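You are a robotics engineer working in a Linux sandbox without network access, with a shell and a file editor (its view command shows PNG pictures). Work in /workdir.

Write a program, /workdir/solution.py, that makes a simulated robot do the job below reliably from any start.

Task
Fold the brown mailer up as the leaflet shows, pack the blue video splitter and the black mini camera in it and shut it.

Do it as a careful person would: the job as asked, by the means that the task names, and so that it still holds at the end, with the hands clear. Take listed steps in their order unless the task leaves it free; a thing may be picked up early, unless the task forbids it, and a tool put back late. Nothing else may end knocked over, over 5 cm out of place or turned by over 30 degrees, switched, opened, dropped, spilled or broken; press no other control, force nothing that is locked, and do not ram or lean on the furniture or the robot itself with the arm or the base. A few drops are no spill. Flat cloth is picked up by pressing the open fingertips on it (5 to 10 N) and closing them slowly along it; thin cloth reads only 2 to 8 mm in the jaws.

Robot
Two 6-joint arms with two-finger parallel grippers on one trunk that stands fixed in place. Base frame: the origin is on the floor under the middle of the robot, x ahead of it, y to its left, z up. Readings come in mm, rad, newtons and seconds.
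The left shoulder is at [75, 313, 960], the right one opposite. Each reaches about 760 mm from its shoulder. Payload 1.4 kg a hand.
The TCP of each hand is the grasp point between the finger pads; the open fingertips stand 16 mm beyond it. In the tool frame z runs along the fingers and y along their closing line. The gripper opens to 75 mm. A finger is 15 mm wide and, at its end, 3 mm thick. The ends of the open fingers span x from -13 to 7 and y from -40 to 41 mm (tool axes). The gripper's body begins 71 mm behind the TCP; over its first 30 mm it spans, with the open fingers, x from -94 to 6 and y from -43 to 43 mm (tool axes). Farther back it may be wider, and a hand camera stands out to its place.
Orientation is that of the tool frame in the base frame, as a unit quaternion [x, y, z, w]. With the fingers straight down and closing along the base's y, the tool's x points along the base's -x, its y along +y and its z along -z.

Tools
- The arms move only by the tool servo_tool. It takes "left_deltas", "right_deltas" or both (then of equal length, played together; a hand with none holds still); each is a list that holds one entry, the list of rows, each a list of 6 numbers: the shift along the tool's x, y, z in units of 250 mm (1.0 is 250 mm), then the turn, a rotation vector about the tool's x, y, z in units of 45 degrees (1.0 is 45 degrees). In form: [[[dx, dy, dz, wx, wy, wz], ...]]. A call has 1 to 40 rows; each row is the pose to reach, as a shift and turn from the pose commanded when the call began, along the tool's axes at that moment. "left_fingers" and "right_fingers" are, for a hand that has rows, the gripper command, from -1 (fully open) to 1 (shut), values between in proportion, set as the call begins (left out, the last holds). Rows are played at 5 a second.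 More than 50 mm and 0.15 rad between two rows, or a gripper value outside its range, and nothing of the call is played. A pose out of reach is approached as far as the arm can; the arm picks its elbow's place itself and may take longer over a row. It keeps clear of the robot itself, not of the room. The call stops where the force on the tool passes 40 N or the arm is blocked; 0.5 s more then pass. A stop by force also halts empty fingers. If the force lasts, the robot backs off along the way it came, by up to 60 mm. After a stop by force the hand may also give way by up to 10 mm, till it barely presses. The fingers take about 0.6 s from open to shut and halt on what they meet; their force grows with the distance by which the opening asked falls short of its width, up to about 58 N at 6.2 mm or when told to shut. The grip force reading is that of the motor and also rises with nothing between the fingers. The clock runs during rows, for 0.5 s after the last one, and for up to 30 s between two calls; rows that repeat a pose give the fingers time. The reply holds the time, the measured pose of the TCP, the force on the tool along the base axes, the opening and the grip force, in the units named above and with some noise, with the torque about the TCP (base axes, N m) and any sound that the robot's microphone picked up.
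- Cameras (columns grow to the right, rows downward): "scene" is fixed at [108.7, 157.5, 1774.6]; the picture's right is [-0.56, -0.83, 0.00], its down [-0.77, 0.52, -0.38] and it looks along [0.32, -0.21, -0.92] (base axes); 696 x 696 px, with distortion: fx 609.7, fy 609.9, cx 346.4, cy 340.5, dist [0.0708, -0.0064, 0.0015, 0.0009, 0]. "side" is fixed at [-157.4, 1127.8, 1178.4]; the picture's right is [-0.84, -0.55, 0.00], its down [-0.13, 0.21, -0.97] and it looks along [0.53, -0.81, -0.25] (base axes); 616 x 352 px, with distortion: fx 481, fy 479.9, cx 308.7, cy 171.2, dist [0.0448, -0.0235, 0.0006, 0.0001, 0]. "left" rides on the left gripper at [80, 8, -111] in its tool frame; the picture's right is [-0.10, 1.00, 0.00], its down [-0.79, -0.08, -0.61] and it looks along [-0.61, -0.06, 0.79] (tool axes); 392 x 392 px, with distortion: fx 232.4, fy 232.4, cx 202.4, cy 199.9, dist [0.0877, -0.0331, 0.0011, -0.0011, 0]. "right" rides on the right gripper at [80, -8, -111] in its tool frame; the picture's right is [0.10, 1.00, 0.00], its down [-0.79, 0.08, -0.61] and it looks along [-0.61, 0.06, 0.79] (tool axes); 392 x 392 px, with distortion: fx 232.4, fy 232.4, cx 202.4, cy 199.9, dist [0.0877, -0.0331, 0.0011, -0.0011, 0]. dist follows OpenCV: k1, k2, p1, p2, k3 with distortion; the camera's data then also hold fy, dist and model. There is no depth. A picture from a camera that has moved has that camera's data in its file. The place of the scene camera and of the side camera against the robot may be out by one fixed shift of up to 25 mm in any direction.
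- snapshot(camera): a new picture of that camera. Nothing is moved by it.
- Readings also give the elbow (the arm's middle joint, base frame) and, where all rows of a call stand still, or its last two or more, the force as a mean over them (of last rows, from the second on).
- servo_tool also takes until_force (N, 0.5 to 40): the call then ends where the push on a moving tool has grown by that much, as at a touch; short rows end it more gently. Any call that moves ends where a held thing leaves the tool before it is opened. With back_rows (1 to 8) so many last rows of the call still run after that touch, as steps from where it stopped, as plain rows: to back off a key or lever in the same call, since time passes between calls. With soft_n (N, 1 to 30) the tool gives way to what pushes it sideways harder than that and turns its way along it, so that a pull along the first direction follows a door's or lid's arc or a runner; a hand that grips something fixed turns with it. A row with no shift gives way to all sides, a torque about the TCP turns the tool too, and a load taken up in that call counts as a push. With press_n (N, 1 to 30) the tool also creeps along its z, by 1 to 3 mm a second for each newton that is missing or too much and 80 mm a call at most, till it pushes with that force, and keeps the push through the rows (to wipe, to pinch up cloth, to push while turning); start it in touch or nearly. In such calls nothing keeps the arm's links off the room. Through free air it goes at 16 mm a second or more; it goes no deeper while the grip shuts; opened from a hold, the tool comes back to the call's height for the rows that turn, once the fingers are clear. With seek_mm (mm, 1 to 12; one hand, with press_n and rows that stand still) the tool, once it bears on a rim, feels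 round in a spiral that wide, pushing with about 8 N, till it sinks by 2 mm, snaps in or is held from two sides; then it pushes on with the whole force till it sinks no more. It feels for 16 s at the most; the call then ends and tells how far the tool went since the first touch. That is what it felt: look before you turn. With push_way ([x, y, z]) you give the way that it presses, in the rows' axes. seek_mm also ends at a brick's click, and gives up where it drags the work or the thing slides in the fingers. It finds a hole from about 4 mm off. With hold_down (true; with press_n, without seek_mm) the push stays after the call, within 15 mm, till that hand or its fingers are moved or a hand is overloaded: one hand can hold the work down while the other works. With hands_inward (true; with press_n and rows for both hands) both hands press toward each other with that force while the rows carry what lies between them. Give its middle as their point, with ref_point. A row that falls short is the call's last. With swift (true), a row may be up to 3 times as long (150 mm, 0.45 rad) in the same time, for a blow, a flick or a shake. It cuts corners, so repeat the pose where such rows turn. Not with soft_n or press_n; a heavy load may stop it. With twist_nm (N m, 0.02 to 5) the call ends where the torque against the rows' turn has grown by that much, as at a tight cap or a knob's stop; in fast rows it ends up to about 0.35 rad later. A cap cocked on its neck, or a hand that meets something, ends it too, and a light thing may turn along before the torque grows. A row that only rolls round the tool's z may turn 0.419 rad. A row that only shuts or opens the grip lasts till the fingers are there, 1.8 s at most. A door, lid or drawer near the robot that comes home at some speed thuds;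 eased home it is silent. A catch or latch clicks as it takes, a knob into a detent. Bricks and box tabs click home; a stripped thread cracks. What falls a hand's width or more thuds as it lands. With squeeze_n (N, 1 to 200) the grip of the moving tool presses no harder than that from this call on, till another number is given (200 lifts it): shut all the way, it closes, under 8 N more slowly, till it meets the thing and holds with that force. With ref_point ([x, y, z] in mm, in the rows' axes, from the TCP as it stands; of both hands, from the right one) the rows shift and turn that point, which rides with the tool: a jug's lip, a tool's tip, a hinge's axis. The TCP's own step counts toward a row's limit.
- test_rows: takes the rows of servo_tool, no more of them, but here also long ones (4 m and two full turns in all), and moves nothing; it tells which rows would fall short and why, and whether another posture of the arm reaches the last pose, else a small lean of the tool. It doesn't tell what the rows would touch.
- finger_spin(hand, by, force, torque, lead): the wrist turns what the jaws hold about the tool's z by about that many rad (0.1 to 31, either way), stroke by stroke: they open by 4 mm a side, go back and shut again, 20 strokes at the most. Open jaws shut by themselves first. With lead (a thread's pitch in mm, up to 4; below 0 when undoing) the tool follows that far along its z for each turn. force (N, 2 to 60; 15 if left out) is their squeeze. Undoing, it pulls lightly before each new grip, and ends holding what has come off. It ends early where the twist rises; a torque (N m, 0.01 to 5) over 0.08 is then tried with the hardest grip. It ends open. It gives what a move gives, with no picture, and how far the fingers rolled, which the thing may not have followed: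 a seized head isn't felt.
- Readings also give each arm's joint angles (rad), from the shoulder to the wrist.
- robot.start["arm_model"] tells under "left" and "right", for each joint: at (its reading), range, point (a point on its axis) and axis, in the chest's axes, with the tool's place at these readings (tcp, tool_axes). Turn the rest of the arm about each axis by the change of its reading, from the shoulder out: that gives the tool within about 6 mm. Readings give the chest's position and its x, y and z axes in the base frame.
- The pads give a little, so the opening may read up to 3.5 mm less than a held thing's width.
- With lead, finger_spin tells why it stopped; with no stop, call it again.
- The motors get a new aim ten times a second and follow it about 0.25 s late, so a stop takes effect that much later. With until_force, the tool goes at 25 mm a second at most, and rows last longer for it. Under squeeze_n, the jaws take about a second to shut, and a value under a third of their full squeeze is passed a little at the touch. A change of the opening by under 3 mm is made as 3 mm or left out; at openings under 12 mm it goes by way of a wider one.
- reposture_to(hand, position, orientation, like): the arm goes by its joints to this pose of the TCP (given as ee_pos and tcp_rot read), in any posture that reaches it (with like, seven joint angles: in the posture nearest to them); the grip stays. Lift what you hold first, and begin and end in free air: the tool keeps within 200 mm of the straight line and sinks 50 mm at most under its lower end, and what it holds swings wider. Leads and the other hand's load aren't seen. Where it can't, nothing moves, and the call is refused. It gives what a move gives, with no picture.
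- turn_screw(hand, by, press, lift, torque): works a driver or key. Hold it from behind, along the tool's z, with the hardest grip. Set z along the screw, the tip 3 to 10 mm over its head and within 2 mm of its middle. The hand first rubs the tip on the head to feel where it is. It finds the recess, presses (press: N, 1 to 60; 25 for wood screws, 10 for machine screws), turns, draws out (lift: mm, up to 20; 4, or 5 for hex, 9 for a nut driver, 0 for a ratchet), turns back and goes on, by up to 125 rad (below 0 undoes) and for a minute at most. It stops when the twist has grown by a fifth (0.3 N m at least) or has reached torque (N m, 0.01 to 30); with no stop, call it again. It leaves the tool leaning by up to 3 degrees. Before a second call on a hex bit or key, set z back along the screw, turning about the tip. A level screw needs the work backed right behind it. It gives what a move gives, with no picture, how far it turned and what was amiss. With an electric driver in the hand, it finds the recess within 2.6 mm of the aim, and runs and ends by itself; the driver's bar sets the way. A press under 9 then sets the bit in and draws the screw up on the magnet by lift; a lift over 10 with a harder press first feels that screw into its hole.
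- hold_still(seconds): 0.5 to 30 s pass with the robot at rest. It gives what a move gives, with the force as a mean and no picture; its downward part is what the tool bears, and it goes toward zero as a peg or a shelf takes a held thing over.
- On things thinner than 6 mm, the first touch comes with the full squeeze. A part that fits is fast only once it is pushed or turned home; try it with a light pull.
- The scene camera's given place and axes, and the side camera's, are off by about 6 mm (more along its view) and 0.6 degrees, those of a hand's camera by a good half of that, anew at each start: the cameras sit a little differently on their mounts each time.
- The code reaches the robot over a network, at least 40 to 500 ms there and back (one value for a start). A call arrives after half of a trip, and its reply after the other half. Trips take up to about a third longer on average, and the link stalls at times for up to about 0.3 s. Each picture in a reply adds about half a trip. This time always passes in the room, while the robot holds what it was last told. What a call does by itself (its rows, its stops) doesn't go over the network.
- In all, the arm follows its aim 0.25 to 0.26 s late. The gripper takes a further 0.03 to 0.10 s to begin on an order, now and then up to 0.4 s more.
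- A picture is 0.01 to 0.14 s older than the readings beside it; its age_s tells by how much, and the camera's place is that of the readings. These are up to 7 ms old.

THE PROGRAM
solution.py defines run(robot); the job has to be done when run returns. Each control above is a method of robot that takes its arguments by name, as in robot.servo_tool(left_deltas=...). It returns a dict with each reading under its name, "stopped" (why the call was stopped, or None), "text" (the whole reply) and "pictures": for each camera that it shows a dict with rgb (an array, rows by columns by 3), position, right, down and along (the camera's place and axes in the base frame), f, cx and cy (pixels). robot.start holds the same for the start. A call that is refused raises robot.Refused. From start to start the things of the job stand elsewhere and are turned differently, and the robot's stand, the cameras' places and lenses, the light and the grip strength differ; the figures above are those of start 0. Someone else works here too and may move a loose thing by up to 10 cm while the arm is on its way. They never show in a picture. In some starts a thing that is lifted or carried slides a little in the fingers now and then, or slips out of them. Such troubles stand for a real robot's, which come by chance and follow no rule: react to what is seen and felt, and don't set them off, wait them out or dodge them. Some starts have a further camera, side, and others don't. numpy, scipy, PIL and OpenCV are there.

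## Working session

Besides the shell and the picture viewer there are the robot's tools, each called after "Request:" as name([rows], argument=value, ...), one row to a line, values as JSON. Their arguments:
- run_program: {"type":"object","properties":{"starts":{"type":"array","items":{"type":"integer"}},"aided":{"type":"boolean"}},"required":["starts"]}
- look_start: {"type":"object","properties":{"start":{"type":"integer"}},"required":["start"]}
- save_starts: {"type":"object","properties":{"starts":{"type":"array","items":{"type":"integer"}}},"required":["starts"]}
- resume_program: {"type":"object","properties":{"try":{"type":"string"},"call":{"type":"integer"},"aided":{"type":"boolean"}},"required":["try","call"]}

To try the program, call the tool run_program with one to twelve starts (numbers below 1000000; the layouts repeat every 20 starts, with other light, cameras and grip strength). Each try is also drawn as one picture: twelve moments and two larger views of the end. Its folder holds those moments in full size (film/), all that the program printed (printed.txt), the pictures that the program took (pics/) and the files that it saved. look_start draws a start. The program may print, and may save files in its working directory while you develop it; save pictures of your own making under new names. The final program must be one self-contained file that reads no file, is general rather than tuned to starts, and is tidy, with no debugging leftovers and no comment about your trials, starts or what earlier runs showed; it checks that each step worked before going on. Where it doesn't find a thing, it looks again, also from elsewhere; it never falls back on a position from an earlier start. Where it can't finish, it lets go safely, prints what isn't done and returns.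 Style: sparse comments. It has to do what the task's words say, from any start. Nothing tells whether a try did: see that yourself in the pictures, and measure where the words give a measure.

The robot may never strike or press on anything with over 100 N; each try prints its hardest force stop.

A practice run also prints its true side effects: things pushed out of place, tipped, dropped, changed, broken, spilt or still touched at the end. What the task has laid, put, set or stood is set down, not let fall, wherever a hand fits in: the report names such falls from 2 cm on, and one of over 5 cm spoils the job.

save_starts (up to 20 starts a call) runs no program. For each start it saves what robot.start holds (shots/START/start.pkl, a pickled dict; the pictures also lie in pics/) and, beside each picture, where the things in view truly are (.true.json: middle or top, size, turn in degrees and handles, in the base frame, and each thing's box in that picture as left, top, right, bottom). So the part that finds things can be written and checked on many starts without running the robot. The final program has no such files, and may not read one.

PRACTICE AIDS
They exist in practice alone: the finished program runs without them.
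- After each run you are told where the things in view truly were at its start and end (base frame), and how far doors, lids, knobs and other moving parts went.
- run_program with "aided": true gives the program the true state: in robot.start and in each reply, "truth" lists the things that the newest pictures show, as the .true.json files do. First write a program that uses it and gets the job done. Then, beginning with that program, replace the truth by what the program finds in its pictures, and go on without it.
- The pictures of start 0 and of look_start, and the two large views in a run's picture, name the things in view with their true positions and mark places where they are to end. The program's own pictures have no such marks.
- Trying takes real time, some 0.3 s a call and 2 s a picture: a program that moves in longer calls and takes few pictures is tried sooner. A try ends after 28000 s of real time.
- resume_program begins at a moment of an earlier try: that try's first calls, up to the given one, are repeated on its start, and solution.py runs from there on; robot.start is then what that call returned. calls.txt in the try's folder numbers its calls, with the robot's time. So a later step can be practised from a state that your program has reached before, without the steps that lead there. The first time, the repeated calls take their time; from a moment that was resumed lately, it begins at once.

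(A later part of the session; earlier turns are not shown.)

Request:
run_program(starts=[334,335,337,338,339,340,341,342,343,344,345,346], aided=true)

```text
start 334: the program ran to its end; ended at 671 s after 372 calls; force stops 0; side effects: none; picture: runs/049_start334/film.png
truly, at the start (base frame, mm): brown mailer middle [342.0, 9.0, 741.0], turned -75.0 degrees; blue video splitter middle [620.0, -125.0, 750.0], turned 54.0 degrees; brown mailer inside top [345.0, 10.0, 743.0], turned -75.0 degrees; black mini camera middle [486.0, 288.0, 751.0], turned 45.0 degrees; brown mailer right front ear middle [287.0, -141.0, 741.0], turned to -0.0 degrees (shut 90.0, open 0.0); brown mailer right outer wall middle [378.0, -128.0, 741.0], turned to -0.0 degrees (shut 90.0, open 0.0); brown mailer right wall top middle [388.0, -165.0, 741.0], turned to 0.0 degrees (shut 90.0, open 0.0); brown mailer front wall middle [252.0, -15.0, 741.0], turned to 0.0 degrees (shut 90.0, open 0.0); brown mailer right inner wall middle [397.0, -200.0, 741.0], turned to 0.0 degrees (shut 90.0, open 0.0); brown mailer right back ear middle [464.0, -94.0, 741.0], turned to 0.0 degrees (shut 90.0, open 0.0); brown mailer back wall middle [432.0, 33.0, 741.0], turned to -0.0 degrees (shut 90.0, open 0.0); brown mailer left front ear middle [219.0, 113.0, 741.0], turned to -0.0 degrees (shut 90.0, open 0.0); folded work shorts middle [408.0, 578.0, 764.0], turned -89.0 degrees; brown mailer right lid wing middle [552.0, -61.0, 741.0], turned to 0.0 degrees (shut 90.0, open 0.0); folded work shorts middle [402.0, 569.0, 748.0], turned -91.0 degrees; brown mailer left outer wall middle [305.0, 147.0, 741.0], turned to -0.0 degrees (shut 90.0, open 0.0)
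truly, at the end (base frame, mm): brown mailer middle [368.0, 97.0, 741.0], turned -90.0 degrees; blue video splitter middle [388.0, 78.0, 753.0], turned -90.0 degrees; brown mailer inside top [372.0, 97.0, 743.0], turned -90.0 degrees; black mini camera middle [384.0, 156.0, 754.0], turned 0.0 degrees; folded work shorts middle [408.0, 578.0, 764.0], turned -89.0 degrees; folded work shorts middle [402.0, 569.0, 748.0], turned -91.0 degrees; brown mailer left wall top middle [368.0, 202.0, 810.0], turned to 88.5 degrees (shut 90.0, open 0.0); brown mailer left front ear middle [335.0, 202.0, 774.0], turned to 89.5 degrees (shut 90.0, open 0.0); brown mailer left outer wall middle [368.0, 206.0, 776.0], turned to 89.6 degrees (shut 90.0, open 0.0); brown mailer left inner wall middle [368.0, 199.0, 776.0], turned to 90.9 degrees (shut 90.0, open 0.0); brown mailer left lid wing middle [369.0, 195.0, 782.0], turned to 89.1 degrees (shut 90.0, open 0.0); top tool cabinet drawer middle [551.0, -600.0, 872.0], slid to 0.0 (shut 0.0, open 375.0); brown mailer left back ear middle [400.0, 202.0, 774.0], turned to 89.5 degrees (shut 90.0, open 0.0); second tool cabinet drawer middle [551.0, -600.0, 779.0], slid to 0.0 (shut 0.0, open 375.0)
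truly, parts that move: brown mailer right front ear turns from 90 (shut) to 0 (open) degrees: -0 at the start, -78 to 172 on the way, 89.6 at the end; brown mailer right outer wall turns from 90 (shut) to 0 (open) degrees: -0 at the start, -0 to 90.4 on the way, 89.6 at the end; brown mailer right wall top turns from 90 (shut) to 0 (open) degrees: 0 at the start, 0 to 97.8 on the way, 89.6 at the end; brown mailer front wall turns from 90 (shut) to 0 (open) degrees: 0 at the start, 0 to 161.2 on the way, 89.3 at the end; brown mailer right inner wall turns from 90 (shut) to 0 (open) degrees: 0 at the start, 0 to 110.4 on the way, 90.8 at the end; brown mailer right back ear turns from 90 (shut) to 0 (open) degrees: 0 at the start, 0 to 172 on the way, 89.5 at the end; brown mailer back wall turns from 90 (shut) to 0 (open) degrees: -0 at the start, -0 to 91.5 on the way, 91 at the end; brown mailer left front ear turns from 90 (shut) to 0 (open) degrees: -0 at the start, -78 to 172 on the way, 89.5 at the end
The mailer is packed and shut.

start 335: the program ran to its end; ended at 615 s after 335 calls; force stops 0; side effects: none; picture: runs/049_start335/film.png
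truly, at the start (base frame, mm): brown mailer middle [331.0, 102.0, 741.0], turned -71.0 degrees; blue video splitter middle [534.0, -201.0, 750.0], turned -43.0 degrees; brown mailer inside top [335.0, 104.0, 743.0], turned -71.0 degrees; black mini camera middle [622.0, 301.0, 751.0], turned -115.0 degrees; brown mailer left outer wall middle [284.0, 237.0, 741.0], turned to -0.0 degrees (shut 90.0, open 0.0); brown mailer left wall top middle [272.0, 272.0, 741.0], turned to 0.0 degrees (shut 90.0, open 0.0); brown mailer left back ear middle [375.0, 256.0, 741.0], turned to 0.0 degrees (shut 90.0, open 0.0); brown mailer left inner wall middle [260.0, 307.0, 741.0], turned to 0.0 degrees (shut 90.0, open 0.0); brown mailer left front ear middle [201.0, 196.0, 741.0], turned to -0.0 degrees (shut 90.0, open 0.0); brown mailer back wall middle [419.0, 133.0, 741.0], turned to -0.0 degrees (shut 90.0, open 0.0); brown mailer left lid wing middle [465.0, 278.0, 741.0], turned to 0.0 degrees (shut 90.0, open 0.0); brown mailer front wall middle [243.0, 72.0, 741.0], turned to 0.0 degrees (shut 90.0, open 0.0); brown mailer lid middle [505.0, 163.0, 741.0], turned to -0.0 degrees (shut 90.0, open 0.0); top tool cabinet drawer middle [501.0, -650.0, 872.0], slid to 0.0 (shut 0.0, open 375.0); second tool cabinet drawer middle [501.0, -650.0, 779.0], slid to 0.0 (shut 0.0, open 375.0); brown mailer right back ear middle [461.0, 8.0, 741.0], turned to 0.0 degrees (shut 90.0, open 0.0)
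truly, at the end (base frame, mm): brown mailer middle [377.0, 66.0, 741.0], turned -92.0 degrees; blue video splitter middle [394.0, 42.0, 753.0], turned 90.0 degrees; brown mailer inside top [381.0, 66.0, 743.0], turned -92.0 degrees; black mini camera middle [395.0, 120.0, 754.0], turned 178.0 degrees; folded work shorts middle [358.0, 528.0, 764.0], turned -89.0 degrees; folded work shorts middle [352.0, 519.0, 748.0], turned -91.0 degrees; top tool cabinet drawer middle [501.0, -650.0, 872.0], slid to 0.0 (shut 0.0, open 375.0); brown mailer left wall top middle [381.0, 172.0, 810.0], turned to 88.8 degrees (shut 90.0, open 0.0); brown mailer left front ear middle [348.0, 173.0, 774.0], turned to 89.5 degrees (shut 90.0, open 0.0); brown mailer left outer wall middle [381.0, 175.0, 776.0], turned to 89.6 degrees (shut 90.0, open 0.0); brown mailer left inner wall middle [381.0, 168.0, 776.0], turned to 90.6 degrees (shut 90.0, open 0.0); brown mailer left lid wing middle [382.0, 164.0, 782.0], turned to 89.1 degrees (shut 90.0, open 0.0); second tool cabinet drawer middle [501.0, -650.0, 779.0], slid to 0.0 (shut 0.0, open 375.0); brown mailer left back ear middle [413.0, 170.0, 774.0], turned to 89.5 degrees (shut 90.0, open 0.0)
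truly, parts that move: brown mailer left outer wall turns from 90 (shut) to 0 (open) degrees: -0 at the start, -0 to 90.4 on the way, 89.6 at the end; brown mailer left wall top turns from 90 (shut) to 0 (open) degrees: 0 at the start, 0 to 98 on the way, 88.8 at the end; brown mailer left back ear turns from 90 (shut) to 0 (open) degrees: 0 at the start, 0 to 172 on the way, 89.5 at the end; brown mailer left inner wall turns from 90 (shut) to 0 (open) degrees: 0 at the start, 0 to 105.8 on the way, 90.6 at the end; brown mailer left front ear turns from 90 (shut) to 0 (open) degrees: -0 at the start, -76.7 to 172 on the way, 89.5 at the end; brown mailer back wall turns from 90 (shut) to 0 (open) degrees: -0 at the start, -0 to 91.6 on the way, 91.1 at the end; brown mailer left lid wing turns from 90 (shut) to 0 (open) degrees: 0 at the start, -1.5 to 109.2 on the way, 89.1 at the end; brown mailer front wall turns from 90 (shut) to 0 (open) degrees: 0 at the start, 0 to 160.8 on the way, 89.3 at the end
The mailer is packed and shut.

start 337: the program ran to its end; ended at 613 s after 373 calls; force stops 0; side effects: none; picture: runs/049_start337/film.png
truly, at the start (base frame, mm): brown mailer middle [376.0, 7.0, 741.0], turned -82.0 degrees; blue video splitter middle [632.0, -157.0, 750.0], turned -105.0 degrees; brown mailer inside top [380.0, 7.0, 743.0], turned -82.0 degrees; black mini camera middle [455.0, 233.0, 751.0], turned 6.0 degrees; folded work shorts middle [408.0, 528.0, 764.0], turned -89.0 degrees; folded work shorts middle [402.0, 519.0, 748.0], turned -91.0 degrees; top tool cabinet drawer middle [551.0, -650.0, 872.0], slid to 0.0 (shut 0.0, open 375.0); brown mailer right inner wall middle [407.0, -208.0, 741.0],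 turned to 0.0 degrees (shut 90.0, open 0.0); brown mailer left inner wall middle [346.0, 221.0, 741.0], turned to 0.0 degrees (shut 90.0, open 0.0); brown mailer right wall top middle [401.0, -171.0, 741.0], turned to 0.0 degrees (shut 90.0, open 0.0); second tool cabinet drawer middle [551.0, -650.0, 779.0], slid to 0.0 (shut 0.0, open 375.0); brown mailer right front ear middle [304.0, -136.0, 741.0], turned to -0.0 degrees (shut 90.0, open 0.0); brown mailer left wall top middle [351.0, 185.0, 741.0], turned to 0.0 degrees (shut 90.0, open 0.0); brown mailer right outer wall middle [396.0, -134.0, 741.0], turned to -0.0 degrees (shut 90.0, open 0.0); brown mailer left outer wall middle [356.0, 148.0, 741.0], turned to -0.0 degrees (shut 90.0, open 0.0); third tool cabinet drawer middle [551.0, -650.0, 685.0], slid to 0.0 (shut 0.0, open 375.0)
truly, at the end (base frame, mm): brown mailer middle [376.0, 66.0, 741.0], turned -92.0 degrees; blue video splitter middle [393.0, 43.0, 753.0], turned 89.0 degrees; brown mailer inside top [380.0, 66.0, 743.0], turned -92.0 degrees; black mini camera middle [395.0, 125.0, 754.0], turned -2.0 degrees; folded work shorts middle [408.0, 528.0, 764.0], turned -89.0 degrees; folded work shorts middle [402.0, 519.0, 748.0], turned -91.0 degrees; brown mailer left wall top middle [380.0, 171.0, 810.0], turned to 88.8 degrees (shut 90.0, open 0.0); brown mailer left front ear middle [347.0, 172.0, 774.0], turned to 89.5 degrees (shut 90.0, open 0.0); brown mailer left outer wall middle [380.0, 174.0, 776.0], turned to 89.6 degrees (shut 90.0, open 0.0); brown mailer left inner wall middle [380.0, 167.0, 776.0], turned to 90.6 degrees (shut 90.0, open 0.0); brown mailer left lid wing middle [381.0, 163.0, 782.0], turned to 89.1 degrees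 (shut 90.0, open 0.0); top tool cabinet drawer middle [551.0, -650.0, 872.0], slid to 0.0 (shut 0.0, open 375.0); brown mailer left back ear middle [412.0, 170.0, 774.0], turned to 89.5 degrees (shut 90.0, open 0.0)
truly, parts that move: top tool cabinet drawer slides from 0 (shut) to 375 (open) mm: 0 at the start, 0 to 0 on the way, 0 at the end; brown mailer right inner wall turns from 90 (shut) to 0 (open) degrees: 0 at the start, 0 to 107.9 on the way, 91.4 at the end; brown mailer left inner wall turns from 90 (shut) to 0 (open) degrees: 0 at the start, 0 to 105.4 on the way, 90.6 at the end; brown mailer right wall top turns from 90 (shut) to 0 (open) degrees: 0 at the start, -0.1 to 98.1 on the way, 88.1 at the end; second tool cabinet drawer slides from 0 (shut) to 375 (open) mm: 0 at the start, 0 to 0 on the way, 0 at the end; brown mailer right front ear turns from 90 (shut) to 0 (open) degrees: -0 at the start, -77 to 172 on the way, 89.6 at the end; brown mailer left wall top turns from 90 (shut) to 0 (open) degrees: 0 at the start, -0.1 to 98 on the way, 88.8 at the end; brown mailer right outer wall turns from 90 (shut) to 0 (open) degrees: -0 at the start, -0.2 to 90.4 on the way, 89.6 at the end
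The mailer is packed and shut.

start 338: the program ran to its end; ended at 592 s after 351 calls; force stops 0; side effects: none; picture: runs/049_start338/film.png
truly, at the start (base frame, mm): brown mailer middle [365.0, 9.0, 741.0], turned -107.0 degrees; blue video splitter middle [589.0, -233.0, 750.0], turned -14.0 degrees; brown mailer inside top [369.0, 8.0, 743.0], turned -107.0 degrees; black mini camera middle [626.0, 153.0, 751.0], turned 52.0 degrees; brown mailer left front ear middle [317.0, 162.0, 741.0], turned to -0.0 degrees (shut 90.0, open 0.0); brown mailer left outer wall middle [408.0, 145.0, 741.0], turned to -0.0 degrees (shut 90.0, open 0.0); brown mailer front wall middle [277.0, 37.0, 741.0], turned to 0.0 degrees (shut 90.0, open 0.0); brown mailer left wall top middle [419.0, 181.0, 741.0], turned to 0.0 degrees (shut 90.0, open 0.0); brown mailer left inner wall middle [430.0, 216.0, 741.0], turned to 0.0 degrees (shut 90.0, open 0.0); brown mailer left back ear middle [492.0, 107.0, 741.0], turned to 0.0 degrees (shut 90.0, open 0.0); brown mailer back wall middle [454.0, -18.0, 741.0], turned to -0.0 degrees (shut 90.0, open 0.0); brown mailer right front ear middle [239.0, -89.0, 741.0], turned to -0.0 degrees (shut 90.0, open 0.0); brown mailer right inner wall middle [301.0, -198.0, 741.0], turned to 0.0 degrees (shut 90.0, open 0.0); brown mailer right outer wall middle [323.0, -127.0, 741.0], turned to -0.0 degrees (shut 90.0, open 0.0); brown mailer left lid wing middle [578.0, 71.0, 741.0], turned to 0.0 degrees (shut 90.0, open 0.0); brown mailer right wall top middle [312.0, -162.0, 741.0], turned to 0.0 degrees (shut 90.0, open 0.0)
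truly, at the end (base frame, mm): brown mailer middle [395.0, 25.0, 742.0], turned -86.0 degrees; blue video splitter middle [414.0, 1.0, 753.0], turned 93.0 degrees; brown mailer inside top [399.0, 25.0, 743.0], turned -86.0 degrees; black mini camera middle [410.0, 85.0, 754.0], turned 4.0 degrees; folded work shorts middle [408.0, 478.0, 764.0], turned -89.0 degrees; folded work shorts middle [402.0, 469.0, 748.0], turned -91.0 degrees; brown mailer left wall top middle [387.0, 130.0, 810.0], turned to 88.1 degrees (shut 90.0, open 0.0); top tool cabinet drawer middle [551.0, -700.0, 872.0], slid to 0.0 (shut 0.0, open 375.0); brown mailer left front ear middle [354.0, 128.0, 774.0], turned to 89.5 degrees (shut 90.0, open 0.0); brown mailer left outer wall middle [387.0, 133.0, 776.0], turned to 89.6 degrees (shut 90.0, open 0.0); brown mailer left inner wall middle [387.0, 126.0, 776.0], turned to 91.3 degrees (shut 90.0, open 0.0)
truly, parts that move: brown mailer left front ear turns from 90 (shut) to 0 (open) degrees: -0 at the start, -77.3 to 172 on the way, 89.5 at the end; brown mailer left outer wall turns from 90 (shut) to 0 (open) degrees: -0 at the start, -0 to 90.4 on the way, 89.6 at the end; brown mailer front wall turns from 90 (shut) to 0 (open) degrees: 0 at the start, 0 to 161 on the way, 89.3 at the end; brown mailer left wall top turns from 90 (shut) to 0 (open) degrees: 0 at the start, 0 to 97.9 on the way, 88.1 at the end; brown mailer left inner wall turns from 90 (shut) to 0 (open) degrees: 0 at the start, 0 to 111 on the way, 91.3 at the end; brown mailer left back ear turns from 90 (shut) to 0 (open) degrees: 0 at the start, 0 to 172 on the way, 89.5 at the end; brown mailer back wall turns from 90 (shut) to 0 (open) degrees: -0 at the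 start, -0 to 91.5 on the way, 91 at the end; brown mailer right front ear turns from 90 (shut) to 0 (open) degrees: -0 at the start, -77.3 to 172 on the way, 89.5 at the end
The mailer is packed and shut.

start 339: the program ran to its end; ended at 644 s after 350 calls; force stops 0; side effects: none; picture: runs/049_start339/film.png
truly, at the start (base frame, mm): brown mailer middle [388.0, 49.0, 741.0], turned -106.0 degrees; blue video splitter middle [599.0, -200.0, 750.0], turned 143.0 degrees; brown mailer inside top [392.0, 48.0, 743.0], turned -106.0 degrees; black mini camera middle [556.0, 269.0, 751.0], turned 23.0 degrees; folded work shorts middle [408.0, 528.0, 764.0], turned -89.0 degrees; folded work shorts middle [402.0, 519.0, 748.0], turned -91.0 degrees; top tool cabinet drawer middle [551.0, -650.0, 872.0], slid to 0.0 (shut 0.0, open 375.0); brown mailer left front ear middle [336.0, 201.0, 741.0], turned to -0.0 degrees (shut 90.0, open 0.0); brown mailer left inner wall middle [447.0, 258.0, 741.0], turned to 0.0 degrees (shut 90.0, open 0.0); brown mailer right inner wall middle [329.0, -159.0, 741.0], turned to 0.0 degrees (shut 90.0, open 0.0); brown mailer left wall top middle [437.0, 222.0, 741.0], turned to 0.0 degrees (shut 90.0, open 0.0); second tool cabinet drawer middle [551.0, -650.0, 779.0], slid to 0.0 (shut 0.0, open 375.0); brown mailer right wall top middle [339.0, -124.0, 741.0], turned to 0.0 degrees (shut 90.0, open 0.0); brown mailer left outer wall middle [427.0, 186.0, 741.0], turned to -0.0 degrees (shut 90.0, open 0.0); brown mailer right outer wall middle [349.0, -88.0, 741.0], turned to -0.0 degrees (shut 90.0, open 0.0)
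truly, at the end (base frame, mm): brown mailer middle [380.0, 66.0, 741.0], turned -88.0 degrees; blue video splitter middle [397.0, 45.0, 753.0], turned -88.0 degrees; brown mailer inside top [384.0, 66.0, 743.0], turned -88.0 degrees; black mini camera middle [393.0, 127.0, 754.0], turned 1.0 degrees; folded work shorts middle [408.0, 528.0, 764.0], turned -89.0 degrees; folded work shorts middle [402.0, 519.0, 748.0], turned -91.0 degrees; brown mailer left wall top middle [376.0, 171.0, 810.0], turned to 88.3 degrees (shut 90.0, open 0.0); brown mailer left front ear middle [343.0, 170.0, 774.0], turned to 89.5 degrees (shut 90.0, open 0.0); top tool cabinet drawer middle [551.0, -650.0, 872.0], slid to 0.0 (shut 0.0, open 375.0); brown mailer left outer wall middle [376.0, 175.0, 776.0], turned to 89.6 degrees (shut 90.0, open 0.0); brown mailer left inner wall middle [377.0, 167.0, 776.0], turned to 91.1 degrees (shut 90.0, open 0.0); brown mailer left lid wing middle [378.0, 164.0, 782.0], turned to 89.1 degrees (shut 90.0, open 0.0); brown mailer left back ear middle [408.0, 172.0, 774.0], turned to 89.5 degrees (shut 90.0, open 0.0); second tool cabinet drawer middle [551.0, -650.0, 779.0], slid to 0.0 (shut 0.0, open 375.0)
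truly, parts that move: top tool cabinet drawer slides from 0 (shut) to 375 (open) mm: 0 at the start, 0 to 0 on the way, 0 at the end; brown mailer left front ear turns from 90 (shut) to 0 (open) degrees: -0 at the start, -77.5 to 172 on the way, 89.5 at the end; brown mailer left inner wall turns from 90 (shut) to 0 (open) degrees: 0 at the start, 0 to 107.3 on the way, 91.1 at the end; brown mailer right inner wall turns from 90 (shut) to 0 (open) degrees: 0 at the start, 0 to 108.9 on the way, 90.4 at the end; brown mailer left wall top turns from 90 (shut) to 0 (open) degrees: 0 at the start, -0.1 to 90.6 on the way, 88.3 at the end; second tool cabinet drawer slides from 0 (shut) to 375 (open) mm: 0 at the start, 0 to 0 on the way, 0 at the end; brown mailer right wall top turns from 90 (shut) to 0 (open) degrees: 0 at the start, -0.1 to 97.8 on the way, 89.9 at the end; brown mailer left outer wall turns from 90 (shut) to 0 (open) degrees: -0 at the start, -0 to 90.4 on the way, 89.6 at the end
The mailer is packed and shut.

start 340: the program ran to its end; ended at 646 s after 359 calls; force stops 0; side effects: none; picture: runs/049_start340/film.png
truly, at the start (base frame, mm): brown mailer middle [388.0, 78.0, 741.0], turned -107.0 degrees; blue video splitter middle [634.0, -148.0, 750.0], turned 117.0 degrees; brown mailer inside top [392.0, 77.0, 743.0], turned -107.0 degrees; black mini camera middle [640.0, 245.0, 751.0], turned -14.0 degrees; brown mailer left front ear middle [337.0, 230.0, 741.0], turned to -0.0 degrees (shut 90.0, open 0.0); brown mailer left outer wall middle [428.0, 215.0, 741.0], turned to -0.0 degrees (shut 90.0, open 0.0); brown mailer front wall middle [299.0, 105.0, 741.0], turned to 0.0 degrees (shut 90.0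, open 0.0); brown mailer left wall top middle [439.0, 251.0, 741.0], turned to 0.0 degrees (shut 90.0, open 0.0); brown mailer left inner wall middle [450.0, 286.0, 741.0], turned to 0.0 degrees (shut 90.0, open 0.0); brown mailer left back ear middle [513.0, 178.0, 741.0], turned to 0.0 degrees (shut 90.0, open 0.0); brown mailer back wall middle [477.0, 52.0, 741.0], turned to -0.0 degrees (shut 90.0, open 0.0); brown mailer right front ear middle [263.0, -21.0, 741.0], turned to -0.0 degrees (shut 90.0, open 0.0); brown mailer right outer wall middle [347.0, -58.0, 741.0], turned to -0.0 degrees (shut 90.0, open 0.0); top tool cabinet drawer middle [551.0, -600.0, 872.0], slid to 0.0 (shut 0.0, open 375.0); brown mailer left lid wing middle [600.0, 143.0, 741.0], turned to 0.0 degrees (shut 90.0, open 0.0); brown mailer lid middle [565.0, 26.0, 741.0], turned to -0.0 degrees (shut 90.0, open 0.0)
truly, at the end (base frame, mm): brown mailer middle [397.0, 104.0, 741.0], turned -84.0 degrees; blue video splitter middle [421.0, 88.0, 753.0], turned -86.0 degrees; brown mailer inside top [401.0, 104.0, 743.0], turned -84.0 degrees; black mini camera middle [407.0, 170.0, 754.0], turned -96.0 degrees; folded work shorts middle [408.0, 578.0, 764.0], turned -89.0 degrees; folded work shorts middle [402.0, 569.0, 748.0], turned -91.0 degrees; brown mailer left lid wing middle [421.0, 223.0, 865.0], turned to 39.9 degrees (shut 90.0, open 0.0); brown mailer left wall top middle [386.0, 208.0, 810.0], turned to 88.5 degrees (shut 90.0, open 0.0); brown mailer left front ear middle [353.0, 204.0, 774.0], turned to 89.5 degrees (shut 90.0, open 0.0); brown mailer left outer wall middle [385.0, 211.0, 776.0], turned to 89.6 degrees (shut 90.0, open 0.0); brown mailer left inner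 wall middle [386.0, 204.0, 776.0], turned to 90.9 degrees (shut 90.0, open 0.0); brown mailer left back ear middle [418.0, 211.0, 774.0], turned to 89.5 degrees (shut 90.0, open 0.0); top tool cabinet drawer middle [551.0, -600.0, 872.0], slid to 0.0 (shut 0.0, open 375.0); brown mailer tuck flap middle [418.0, 106.0, 939.0], turned to 55.1 degrees (shut 90.0, open 0.0); second tool cabinet drawer middle [551.0, -600.0, 779.0], slid to 0.0 (shut 0.0, open 375.0)
truly, parts that move: brown mailer left front ear turns from 90 (shut) to 0 (open) degrees: -0 at the start, -77.4 to 172 on the way, 89.5 at the end; brown mailer left outer wall turns from 90 (shut) to 0 (open) degrees: -0 at the start, -0.1 to 90.4 on the way, 89.6 at the end; brown mailer front wall turns from 90 (shut) to 0 (open) degrees: 0 at the start, 0 to 161 on the way, 89.5 at the end; brown mailer left wall top turns from 90 (shut) to 0 (open) degrees: 0 at the start, 0 to 97.9 on the way, 88.5 at the end; brown mailer left inner wall turns from 90 (shut) to 0 (open) degrees: 0 at the start, 0 to 106.5 on the way, 90.9 at the end; brown mailer left back ear turns from 90 (shut) to 0 (open) degrees: 0 at the start, 0 to 172 on the way, 89.5 at the end; brown mailer back wall turns from 90 (shut) to 0 (open) degrees: -0 at the start, -0.1 to 91.7 on the way, 91 at the end; brown mailer right front ear turns from 90 (shut) to 0 (open) degrees: -0 at the start, -77.4 to 172 on the way, 89.5 at the end
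Stopped at: tuck the wings in. Not done: tuck the wings in, shut the lid

start 341: the program ran to its end; ended at 683 s after 368 calls; force stops 0; side effects: none; picture: runs/049_start341/film.png
truly, at the start (base frame, mm): brown mailer middle [391.0, 34.0, 741.0], turned -120.0 degrees; blue video splitter middle [596.0, -238.0, 750.0], turned -26.0 degrees; brown mailer inside top [394.0, 32.0, 743.0], turned -120.0 degrees; black mini camera middle [642.0, 243.0, 751.0], turned -34.0 degrees; folded work shorts middle [408.0, 478.0, 764.0], turned -89.0 degrees; folded work shorts middle [402.0, 469.0, 748.0], turned -91.0 degrees; brown mailer right inner wall middle [283.0, -154.0, 742.0], turned to -0.0 degrees (shut 90.0, open 0.0); top tool cabinet drawer middle [551.0, -700.0, 872.0], slid to 0.0 (shut 0.0, open 375.0); brown mailer right wall top middle [301.0, -122.0, 741.0], turned to -0.0 degrees (shut 90.0, open 0.0); brown mailer left front ear middle [376.0, 194.0, 741.0], turned to -0.0 degrees (shut 90.0, open 0.0); brown mailer right back ear middle [405.0, -125.0, 741.0], turned to 0.0 degrees (shut 90.0, open 0.0); brown mailer left inner wall middle [498.0, 222.0, 741.0], turned to -0.0 degrees (shut 90.0, open 0.0); second tool cabinet drawer middle [551.0, -700.0, 779.0], slid to 0.0 (shut 0.0, open 375.0); brown mailer right lid wing middle [490.0, -164.0, 742.0], turned to 0.0 degrees (shut 90.0, open 0.0); brown mailer right outer wall middle [320.0, -90.0, 741.0], turned to -0.0 degrees (shut 90.0, open 0.0); brown mailer left wall top middle [480.0, 190.0, 741.0], turned to -0.0 degrees (shut 90.0, open 0.0)
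truly, at the end (base frame, mm): brown mailer middle [393.0, 24.0, 741.0], turned -85.0 degrees; blue video splitter middle [416.0, 10.0, 753.0], turned 96.0 degrees; brown mailer inside top [397.0, 25.0, 743.0], turned -85.0 degrees; black mini camera middle [405.0, 87.0, 754.0], turned -174.0 degrees; folded work shorts middle [408.0, 478.0, 764.0], turned -89.0 degrees; folded work shorts middle [402.0, 469.0, 748.0], turned -91.0 degrees; top tool cabinet drawer middle [551.0, -700.0, 872.0], slid to 0.0 (shut 0.0, open 375.0); brown mailer left wall top middle [384.0, 129.0, 810.0], turned to 88.2 degrees (shut 90.0, open 0.0); brown mailer left front ear middle [351.0, 126.0, 774.0], turned to 89.5 degrees (shut 90.0, open 0.0)
truly, parts that move: brown mailer right inner wall turns from 90 (shut) to 0 (open) degrees: -0 at the start, -0 to 109.9 on the way, 90.7 at the end; top tool cabinet drawer slides from 0 (shut) to 375 (open) mm: 0 at the start, 0 to 0 on the way, 0 at the end; brown mailer right wall top turns from 90 (shut) to 0 (open) degrees: -0 at the start, -0 to 97.8 on the way, 88.8 at the end; brown mailer left front ear turns from 90 (shut) to 0 (open) degrees: -0 at the start, -76.8 to 172 on the way, 89.5 at the end; brown mailer right back ear turns from 90 (shut) to 0 (open) degrees: 0 at the start, 0 to 172 on the way, 89.5 at the end; brown mailer left inner wall turns from 90 (shut) to 0 (open) degrees: -0 at the start, -0 to 111.7 on the way, 91 at the end; second tool cabinet drawer slides from 0 (shut) to 375 (open) mm: 0 at the start, 0 to 0 on the way, 0 at the end; brown mailer right lid wing turns from 90 (shut) to 0 (open) degrees: 0 at the start, -1.5 to 104 on the way, 89 at the end
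The mailer is packed and shut.

start 342: the program ran to its end; ended at 650 s after 363 calls; force stops 0; side effects: none; picture: runs/049_start342/film.png
truly, at the start (base frame, mm): brown mailer middle [278.0, 110.0, 741.0], turned -84.0 degrees; blue video splitter middle [457.0, -160.0, 750.0], turned -155.0 degrees; brown mailer inside top [282.0, 111.0, 743.0], turned -84.0 degrees; black mini camera middle [500.0, 337.0, 751.0], turned -38.0 degrees; brown mailer right outer wall middle [294.0, -31.0, 741.0], turned to -0.0 degrees (shut 90.0, open 0.0); brown mailer right wall top middle [299.0, -68.0, 741.0], turned to 0.0 degrees (shut 90.0, open 0.0); brown mailer right inner wall middle [303.0, -105.0, 741.0], turned to 0.0 degrees (shut 90.0, open 0.0); brown mailer right front ear middle [202.0, -30.0, 741.0], turned to -0.0 degrees (shut 90.0, open 0.0); brown mailer right back ear middle [384.0, -10.0, 741.0], turned to 0.0 degrees (shut 90.0, open 0.0); brown mailer left outer wall middle [262.0, 252.0, 741.0], turned to -0.0 degrees (shut 90.0, open 0.0); brown mailer left back ear middle [355.0, 251.0, 741.0], turned to 0.0 degrees (shut 90.0, open 0.0); brown mailer left wall top middle [258.0, 289.0, 741.0], turned to 0.0 degrees (shut 90.0, open 0.0); brown mailer front wall middle [186.0, 100.0, 741.0], turned to 0.0 degrees (shut 90.0, open 0.0); brown mailer left inner wall middle [254.0, 326.0, 741.0], turned to 0.0 degrees (shut 90.0, open 0.0); brown mailer back wall middle [371.0, 121.0, 741.0], turned to -0.0 degrees (shut 90.0, open 0.0); brown mailer left front ear middle [172.0, 231.0, 741.0], turned to -0.0 degrees (shut 90.0, open 0.0)
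truly, at the end (base frame, mm): brown mailer middle [387.0, 101.0, 741.0], turned -83.0 degrees; blue video splitter middle [408.0, 82.0, 753.0], turned -82.0 degrees; brown mailer inside top [391.0, 101.0, 743.0], turned -83.0 degrees; black mini camera middle [396.0, 164.0, 754.0], turned -84.0 degrees; folded work shorts middle [358.0, 578.0, 764.0], turned -89.0 degrees; folded work shorts middle [352.0, 569.0, 748.0], turned -91.0 degrees; top tool cabinet drawer middle [501.0, -600.0, 872.0], slid to 0.0 (shut 0.0, open 375.0); brown mailer left wall top middle [375.0, 205.0, 810.0], turned to 88.5 degrees (shut 90.0, open 0.0); second tool cabinet drawer middle [501.0, -600.0, 779.0], slid to 0.0 (shut 0.0, open 375.0); brown mailer left front ear middle [342.0, 201.0, 774.0], turned to 89.5 degrees (shut 90.0, open 0.0); brown mailer left outer wall middle [374.0, 208.0, 776.0], turned to 89.6 degrees (shut 90.0, open 0.0); brown mailer left inner wall middle [375.0, 201.0, 776.0], turned to 90.9 degrees (shut 90.0, open 0.0); brown mailer left lid wing middle [377.0, 197.0, 782.0], turned to 89.1 degrees (shut 90.0, open 0.0); brown mailer left back ear middle [406.0, 209.0, 774.0], turned to 89.5 degrees (shut 90.0, open 0.0); third tool cabinet drawer middle [501.0, -600.0, 685.0], slid to 0.0 (shut 0.0, open 375.0)
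truly, parts that move: brown mailer right outer wall turns from 90 (shut) to 0 (open) degrees: -0 at the start, -0.1 to 90.4 on the way, 89.6 at the end; brown mailer right wall top turns from 90 (shut) to 0 (open) degrees: 0 at the start, -0.1 to 97.9 on the way, 91.9 at the end; brown mailer right inner wall turns from 90 (shut) to 0 (open) degrees: 0 at the start, 0 to 103.4 on the way, 88.5 at the end; brown mailer right front ear turns from 90 (shut) to 0 (open) degrees: -0 at the start, -78.1 to 172 on the way, 89.6 at the end; brown mailer right back ear turns from 90 (shut) to 0 (open) degrees: 0 at the start, 0 to 172 on the way, 89.5 at the end; brown mailer left outer wall turns from 90 (shut) to 0 (open) degrees: -0 at the start, -0 to 90.4 on the way, 89.6 at the end; brown mailer left back ear turns from 90 (shut) to 0 (open) degrees: 0 at the start, 0 to 172 on the way, 89.5 at the end; brown mailer left wall top turns from 90 (shut) to 0 (open) degrees: 0 at the start, 0 to 97.9 on the way, 88.5 at the end
The mailer is packed and shut.

start 343: the program ran to its end; ended at 560 s after 344 calls; force stops 1, the hardest at 40 N; side effects: none; picture: runs/049_start343/film.png
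truly, at the start (base frame, mm): brown mailer middle [355.0, 16.0, 741.0], turned -100.0 degrees; blue video splitter middle [595.0, -206.0, 750.0], turned -154.0 degrees; brown mailer inside top [359.0, 15.0, 743.0], turned -100.0 degrees; black mini camera middle [574.0, 294.0, 751.0], turned -54.0 degrees; top tool cabinet drawer middle [551.0, -650.0, 872.0], slid to 0.0 (shut 0.0, open 375.0); second tool cabinet drawer middle [551.0, -650.0, 779.0], slid to 0.0 (shut 0.0, open 375.0); folded work shorts middle [408.0, 528.0, 764.0], turned -89.0 degrees; folded work shorts middle [402.0, 520.0, 748.0], turned -91.0 degrees; brown mailer right inner wall middle [317.0, -197.0, 741.0], turned to 0.0 degrees (shut 90.0, open 0.0); third tool cabinet drawer middle [551.0, -650.0, 685.0], slid to 0.0 (shut 0.0, open 375.0); brown mailer right wall top middle [323.0, -161.0, 741.0], turned to 0.0 degrees (shut 90.0, open 0.0); brown mailer left inner wall middle [394.0, 229.0, 741.0], turned to 0.0 degrees (shut 90.0, open 0.0); brown mailer left wall top middle [387.0, 193.0, 741.0], turned to 0.0 degrees (shut 90.0, open 0.0); brown mailer left front ear middle [289.0, 161.0, 741.0], turned to -0.0 degrees (shut 90.0, open 0.0); brown mailer right outer wall middle [330.0, -124.0, 741.0], turned to -0.0 degrees (shut 90.0, open 0.0); brown mailer right back ear middle [422.0, -130.0, 741.0], turned to 0.0 degrees (shut 90.0, open 0.0)
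truly, at the end (base frame, mm): brown mailer middle [387.0, 60.0, 741.0], turned -84.0 degrees; blue video splitter middle [407.0, 41.0, 753.0], turned -84.0 degrees; brown mailer inside top [391.0, 60.0, 743.0], turned -84.0 degrees; black mini camera middle [397.0, 121.0, 754.0], turned -89.0 degrees; folded work shorts middle [408.0, 528.0, 764.0], turned -89.0 degrees; folded work shorts middle [402.0, 520.0, 748.0], turned -91.0 degrees; top tool cabinet drawer middle [551.0, -650.0, 872.0], slid to 0.0 (shut 0.0, open 375.0); brown mailer left wall top middle [375.0, 164.0, 810.0], turned to 84.9 degrees (shut 90.0, open 0.0); brown mailer left front ear middle [342.0, 160.0, 774.0], turned to 89.5 degrees (shut 90.0, open 0.0); brown mailer left outer wall middle [374.0, 168.0, 776.0], turned to 89.6 degrees (shut 90.0, open 0.0); brown mailer left inner wall middle [375.0, 160.0, 777.0], turned to 94.5 degrees (shut 90.0, open 0.0); brown mailer left lid wing middle [377.0, 157.0, 782.0], turned to 89.1 degrees (shut 90.0, open 0.0); second tool cabinet drawer middle [551.0, -650.0, 779.0], slid to 0.0 (shut 0.0, open 375.0); brown mailer left back ear middle [407.0, 168.0, 774.0], turned to 89.5 degrees (shut 90.0, open 0.0)
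truly, parts that move: top tool cabinet drawer slides from 0 (shut) to 375 (open) mm: 0 at the start, 0 to 0 on the way, 0 at the end; second tool cabinet drawer slides from 0 (shut) to 375 (open) mm: 0 at the start, 0 to 0 on the way, 0 at the end; brown mailer right inner wall turns from 90 (shut) to 0 (open) degrees: 0 at the start, 0 to 111.7 on the way, 90.9 at the end; third tool cabinet drawer slides from 0 (shut) to 375 (open) mm: 0 at the start, 0 to 0 on the way, 0 at the end; brown mailer right wall top turns from 90 (shut) to 0 (open) degrees: 0 at the start, -0.1 to 97.8 on the way, 89.5 at the end; brown mailer left inner wall turns from 90 (shut) to 0 (open) degrees: 0 at the start, 0 to 109.3 on the way, 94.5 at the end; brown mailer left wall top turns from 90 (shut) to 0 (open) degrees: 0 at the start, -0.1 to 87.7 on the way, 84.9 at the end; brown mailer left front ear turns from 90 (shut) to 0 (open) degrees: -0 at the start, -77.8 to 172 on the way, 89.5 at the end
The mailer is packed and shut.

start 344: the program ran to its end; ended at 686 s after 357 calls; force stops 0; side effects: none; picture: runs/049_start344/film.png
truly, at the start (base frame, mm): brown mailer middle [441.0, 12.0, 741.0], turned -61.0 degrees; blue video splitter middle [674.0, -166.0, 750.0], turned 27.0 degrees; brown mailer inside top [444.0, 14.0, 743.0], turned -61.0 degrees; black mini camera middle [668.0, 292.0, 751.0], turned 23.0 degrees; folded work shorts middle [458.0, 528.0, 764.0], turned -89.0 degrees; folded work shorts middle [452.0, 519.0, 748.0], turned -91.0 degrees; top tool cabinet drawer middle [601.0, -650.0, 872.0], slid to 0.0 (shut 0.0, open 375.0); brown mailer left inner wall middle [334.0, 200.0, 741.0], turned to 0.0 degrees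 (shut 90.0, open 0.0); brown mailer right front ear middle [425.0, -148.0, 741.0], turned to -0.0 degrees (shut 90.0, open 0.0); brown mailer left wall top middle [352.0, 168.0, 741.0], turned to 0.0 degrees (shut 90.0, open 0.0); second tool cabinet drawer middle [601.0, -650.0, 779.0], slid to 0.0 (shut 0.0, open 375.0)
truly, at the end (base frame, mm): brown mailer middle [368.0, 62.0, 741.0], turned -90.0 degrees; blue video splitter middle [384.0, 44.0, 753.0], turned 92.0 degrees; brown mailer inside top [372.0, 62.0, 743.0], turned -90.0 degrees; black mini camera middle [383.0, 122.0, 754.0], turned -91.0 degrees; folded work shorts middle [458.0, 528.0, 764.0], turned -89.0 degrees; folded work shorts middle [452.0, 519.0, 748.0], turned -91.0 degrees; brown mailer left wall top middle [369.0, 167.0, 810.0], turned to 87.4 degrees (shut 90.0, open 0.0); brown mailer left front ear middle [336.0, 167.0, 774.0], turned to 89.5 degrees (shut 90.0, open 0.0); brown mailer left outer wall middle [369.0, 170.0, 776.0], turned to 89.6 degrees (shut 90.0, open 0.0); brown mailer left inner wall middle [369.0, 163.0, 776.0], turned to 92.0 degrees (shut 90.0, open 0.0); brown mailer left lid wing middle [370.0, 159.0, 782.0], turned to 89.1 degrees (shut 90.0, open 0.0); brown mailer left back ear middle [401.0, 167.0, 774.0], turned to 89.5 degrees (shut 90.0, open 0.0)
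truly, parts that move: top tool cabinet drawer slides from 0 (shut) to 375 (open) mm: 0 at the start, 0 to 0 on the way, 0 at the end; brown mailer left inner wall turns from 90 (shut) to 0 (open) degrees: 0 at the start, 0 to 111.5 on the way, 92 at the end; brown mailer right front ear turns from 90 (shut) to 0 (open) degrees: -0 at the start, -78.3 to 172 on the way, 89.6 at the end; brown mailer left wall top turns from 90 (shut) to 0 (open) degrees: 0 at the start, 0 to 98 on the way, 87.4 at the end; second tool cabinet drawer slides from 0 (shut) to 375 (open) mm: 0 at the start, 0 to 0 on the way, 0 at the end; brown mailer left front ear turns from 90 (shut) to 0 (open) degrees: -0 at the start, -78.3 to 172 on the way, 89.5 at the end; brown mailer left outer wall turns from 90 (shut) to 0 (open) degrees: -0 at the start, -0 to 90.4 on the way, 89.6 at the end; brown mailer left back ear turns from 90 (shut) to 0 (open) degrees: 0 at the start, 0 to 172 on the way, 89.5 at the end
The mailer is packed and shut.

start 345: the program ran to its end; ended at 689 s after 369 calls; force stops 0; side effects: none; picture: runs/049_start345/film.png
truly, at the start (base frame, mm): brown mailer middle [359.0, 89.0, 741.0], turned -111.0 degrees; blue video splitter middle [594.0, -208.0, 750.0], turned 28.0 degrees; brown mailer inside top [363.0, 88.0, 743.0], turned -111.0 degrees; black mini camera middle [640.0, 243.0, 751.0], turned 33.0 degrees; top tool cabinet drawer middle [551.0, -650.0, 872.0], slid to 0.0 (shut 0.0, open 375.0); folded work shorts middle [408.0, 528.0, 764.0], turned -89.0 degrees; second tool cabinet drawer middle [551.0, -650.0, 779.0], slid to 0.0 (shut 0.0, open 375.0); folded work shorts middle [402.0, 519.0, 748.0], turned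 -91.0 degrees; third tool cabinet drawer middle [551.0, -650.0, 685.0], slid to 0.0 (shut 0.0, open 375.0); brown mailer left front ear middle [321.0, 245.0, 741.0], turned to -0.0 degrees (shut 90.0, open 0.0); brown mailer left inner wall middle [437.0, 291.0, 741.0], turned to 0.0 degrees (shut 90.0, open 0.0); brown mailer left wall top middle [424.0, 257.0, 741.0], turned to 0.0 degrees (shut 90.0, open 0.0); brown mailer left outer wall middle [410.0, 222.0, 741.0], turned to -0.0 degrees (shut 90.0, open 0.0); brown mailer right inner wall middle [282.0, -113.0, 741.0], turned to 0.0 degrees (shut 90.0, open 0.0); fourth tool cabinet drawer middle [551.0, -650.0, 592.0], slid to 0.0 (shut 0.0, open 375.0)
truly, at the end (base frame, mm): brown mailer middle [394.0, 58.0, 741.0], turned -88.0 degrees; blue video splitter middle [412.0, 39.0, 753.0], turned 94.0 degrees; brown mailer inside top [398.0, 58.0, 743.0], turned -88.0 degrees; black mini camera middle [409.0, 119.0, 754.0], turned -90.0 degrees; folded work shorts middle [408.0, 528.0, 764.0], turned -89.0 degrees; folded work shorts middle [402.0, 519.0, 748.0], turned -91.0 degrees; top tool cabinet drawer middle [551.0, -650.0, 872.0], slid to 0.0 (shut 0.0, open 375.0); brown mailer left wall top middle [391.0, 163.0, 810.0], turned to 88.3 degrees (shut 90.0, open 0.0); brown mailer left front ear middle [358.0, 162.0, 774.0], turned to 89.5 degrees (shut 90.0, open 0.0); brown mailer left outer wall middle [391.0, 167.0, 776.0], turned to 89.6 degrees (shut 90.0, open 0.0); brown mailer left inner wall middle [391.0, 160.0, 776.0], turned to 91.1 degrees (shut 90.0, open 0.0); brown mailer left lid wing middle [393.0, 156.0, 782.0], turned to 89.1 degrees (shut 90.0, open 0.0); second tool cabinet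 drawer middle [551.0, -650.0, 779.0], slid to 0.0 (shut 0.0, open 375.0); brown mailer left back ear middle [423.0, 164.0, 774.0], turned to 89.5 degrees (shut 90.0, open 0.0)
truly, parts that move: top tool cabinet drawer slides from 0 (shut) to 375 (open) mm: 0 at the start, 0 to 0 on the way, 0 at the end; second tool cabinet drawer slides from 0 (shut) to 375 (open) mm: 0 at the start, 0 to 0 on the way, 0 at the end; third tool cabinet drawer slides from 0 (shut) to 375 (open) mm: 0 at the start, 0 to 0 on the way, 0 at the end; brown mailer left front ear turns from 90 (shut) to 0 (open) degrees: -0 at the start, -77.3 to 172 on the way, 89.5 at the end; brown mailer left inner wall turns from 90 (shut) to 0 (open) degrees: 0 at the start, 0 to 111.4 on the way, 91.1 at the end; brown mailer left wall top turns from 90 (shut) to 0 (open) degrees: 0 at the start, 0 to 98 on the way, 88.3 at the end; brown mailer left outer wall turns from 90 (shut) to 0 (open) degrees: -0 at the start, -0.1 to 90.4 on the way, 89.6 at the end; brown mailer right inner wall turns from 90 (shut) to 0 (open) degrees: 0 at the start, -0.1 to 103.7 on the way, 89.6 at the end
The mailer is packed and shut.

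start 346: the program ran to its end; ended at 658 s after 365 calls; force stops 1, the hardest at 40 N; side effects: none; picture: runs/049_start346/film.png
truly, at the start (base frame, mm): brown mailer middle [325.0, 32.0, 741.0], turned -86.0 degrees; blue video splitter middle [462.0, -241.0, 750.0], turned 16.0 degrees; brown mailer inside top [329.0, 32.0, 743.0], turned -86.0 degrees; black mini camera middle [497.0, 252.0, 751.0], turned -82.0 degrees; folded work shorts middle [358.0, 478.0, 764.0], turned -89.0 degrees; folded work shorts middle [352.0, 469.0, 748.0], turned -91.0 degrees; top tool cabinet drawer middle [501.0, -700.0, 872.0], slid to 0.0 (shut 0.0, open 375.0); brown mailer right inner wall middle [341.0, -184.0, 741.0], turned to 0.0 degrees (shut 90.0, open 0.0); brown mailer left inner wall middle [309.0, 248.0, 741.0], turned to 0.0 degrees (shut 90.0, open 0.0); brown mailer right wall top middle [338.0, -148.0, 741.0], turned to 0.0 degrees (shut 90.0, open 0.0); second tool cabinet drawer middle [501.0, -700.0, 779.0], slid to 0.0 (shut 0.0, open 375.0); brown mailer left wall top middle [312.0, 211.0, 741.0], turned to 0.0 degrees (shut 90.0, open 0.0); brown mailer right outer wall middle [335.0, -110.0, 741.0], turned to -0.0 degrees (shut 90.0, open 0.0); brown mailer right front ear middle [243.0, -106.0, 741.0], turned to -0.0 degrees (shut 90.0, open 0.0); brown mailer left outer wall middle [315.0, 174.0, 741.0], turned to -0.0 degrees (shut 90.0, open 0.0); third tool cabinet drawer middle [501.0, -700.0, 685.0], slid to 0.0 (shut 0.0, open 375.0)
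truly, at the end (base frame, mm): brown mailer middle [383.0, 26.0, 741.0], turned -89.0 degrees; blue video splitter middle [402.0, 2.0, 753.0], turned 91.0 degrees; brown mailer inside top [387.0, 26.0, 743.0], turned -89.0 degrees; black mini camera middle [399.0, 86.0, 754.0], turned -180.0 degrees; folded work shorts middle [358.0, 478.0, 764.0], turned -89.0 degrees; folded work shorts middle [352.0, 469.0, 748.0], turned -91.0 degrees; top tool cabinet drawer middle [501.0, -700.0, 872.0], slid to 0.0 (shut 0.0, open 375.0); brown mailer left wall top middle [382.0, 131.0, 810.0], turned to 88.6 degrees (shut 90.0, open 0.0); second tool cabinet drawer middle [501.0, -700.0, 779.0], slid to 0.0 (shut 0.0, open 375.0); brown mailer left front ear middle [349.0, 131.0, 774.0], turned to 89.5 degrees (shut 90.0, open 0.0); brown mailer left outer wall middle [382.0, 134.0, 776.0], turned to 89.6 degrees (shut 90.0, open 0.0); brown mailer left inner wall middle [382.0, 127.0, 776.0], turned to 90.8 degrees (shut 90.0, open 0.0)
truly, parts that move: top tool cabinet drawer slides from 0 (shut) to 375 (open) mm: 0 at the start, 0 to 0 on the way, 0 at the end; brown mailer right inner wall turns from 90 (shut) to 0 (open) degrees: 0 at the start, 0 to 110.7 on the way, 90.9 at the end; brown mailer left inner wall turns from 90 (shut) to 0 (open) degrees: 0 at the start, 0 to 104.5 on the way, 90.8 at the end; brown mailer right wall top turns from 90 (shut) to 0 (open) degrees: 0 at the start, 0 to 97.9 on the way, 89.5 at the end; second tool cabinet drawer slides from 0 (shut) to 375 (open) mm: 0 at the start, 0 to 0 on the way, 0 at the end; brown mailer left wall top turns from 90 (shut) to 0 (open) degrees: 0 at the start, 0 to 97.5 on the way, 88.6 at the end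; brown mailer right outer wall turns from 90 (shut) to 0 (open) degrees: -0 at the start, -0.1 to 90.4 on the way, 89.6 at the end; brown mailer right front ear turns from 90 (shut) to 0 (open) degrees: -0 at the start, -77.2 to 172 on the way, 89.5 at the end
The mailer is packed and shut.
```

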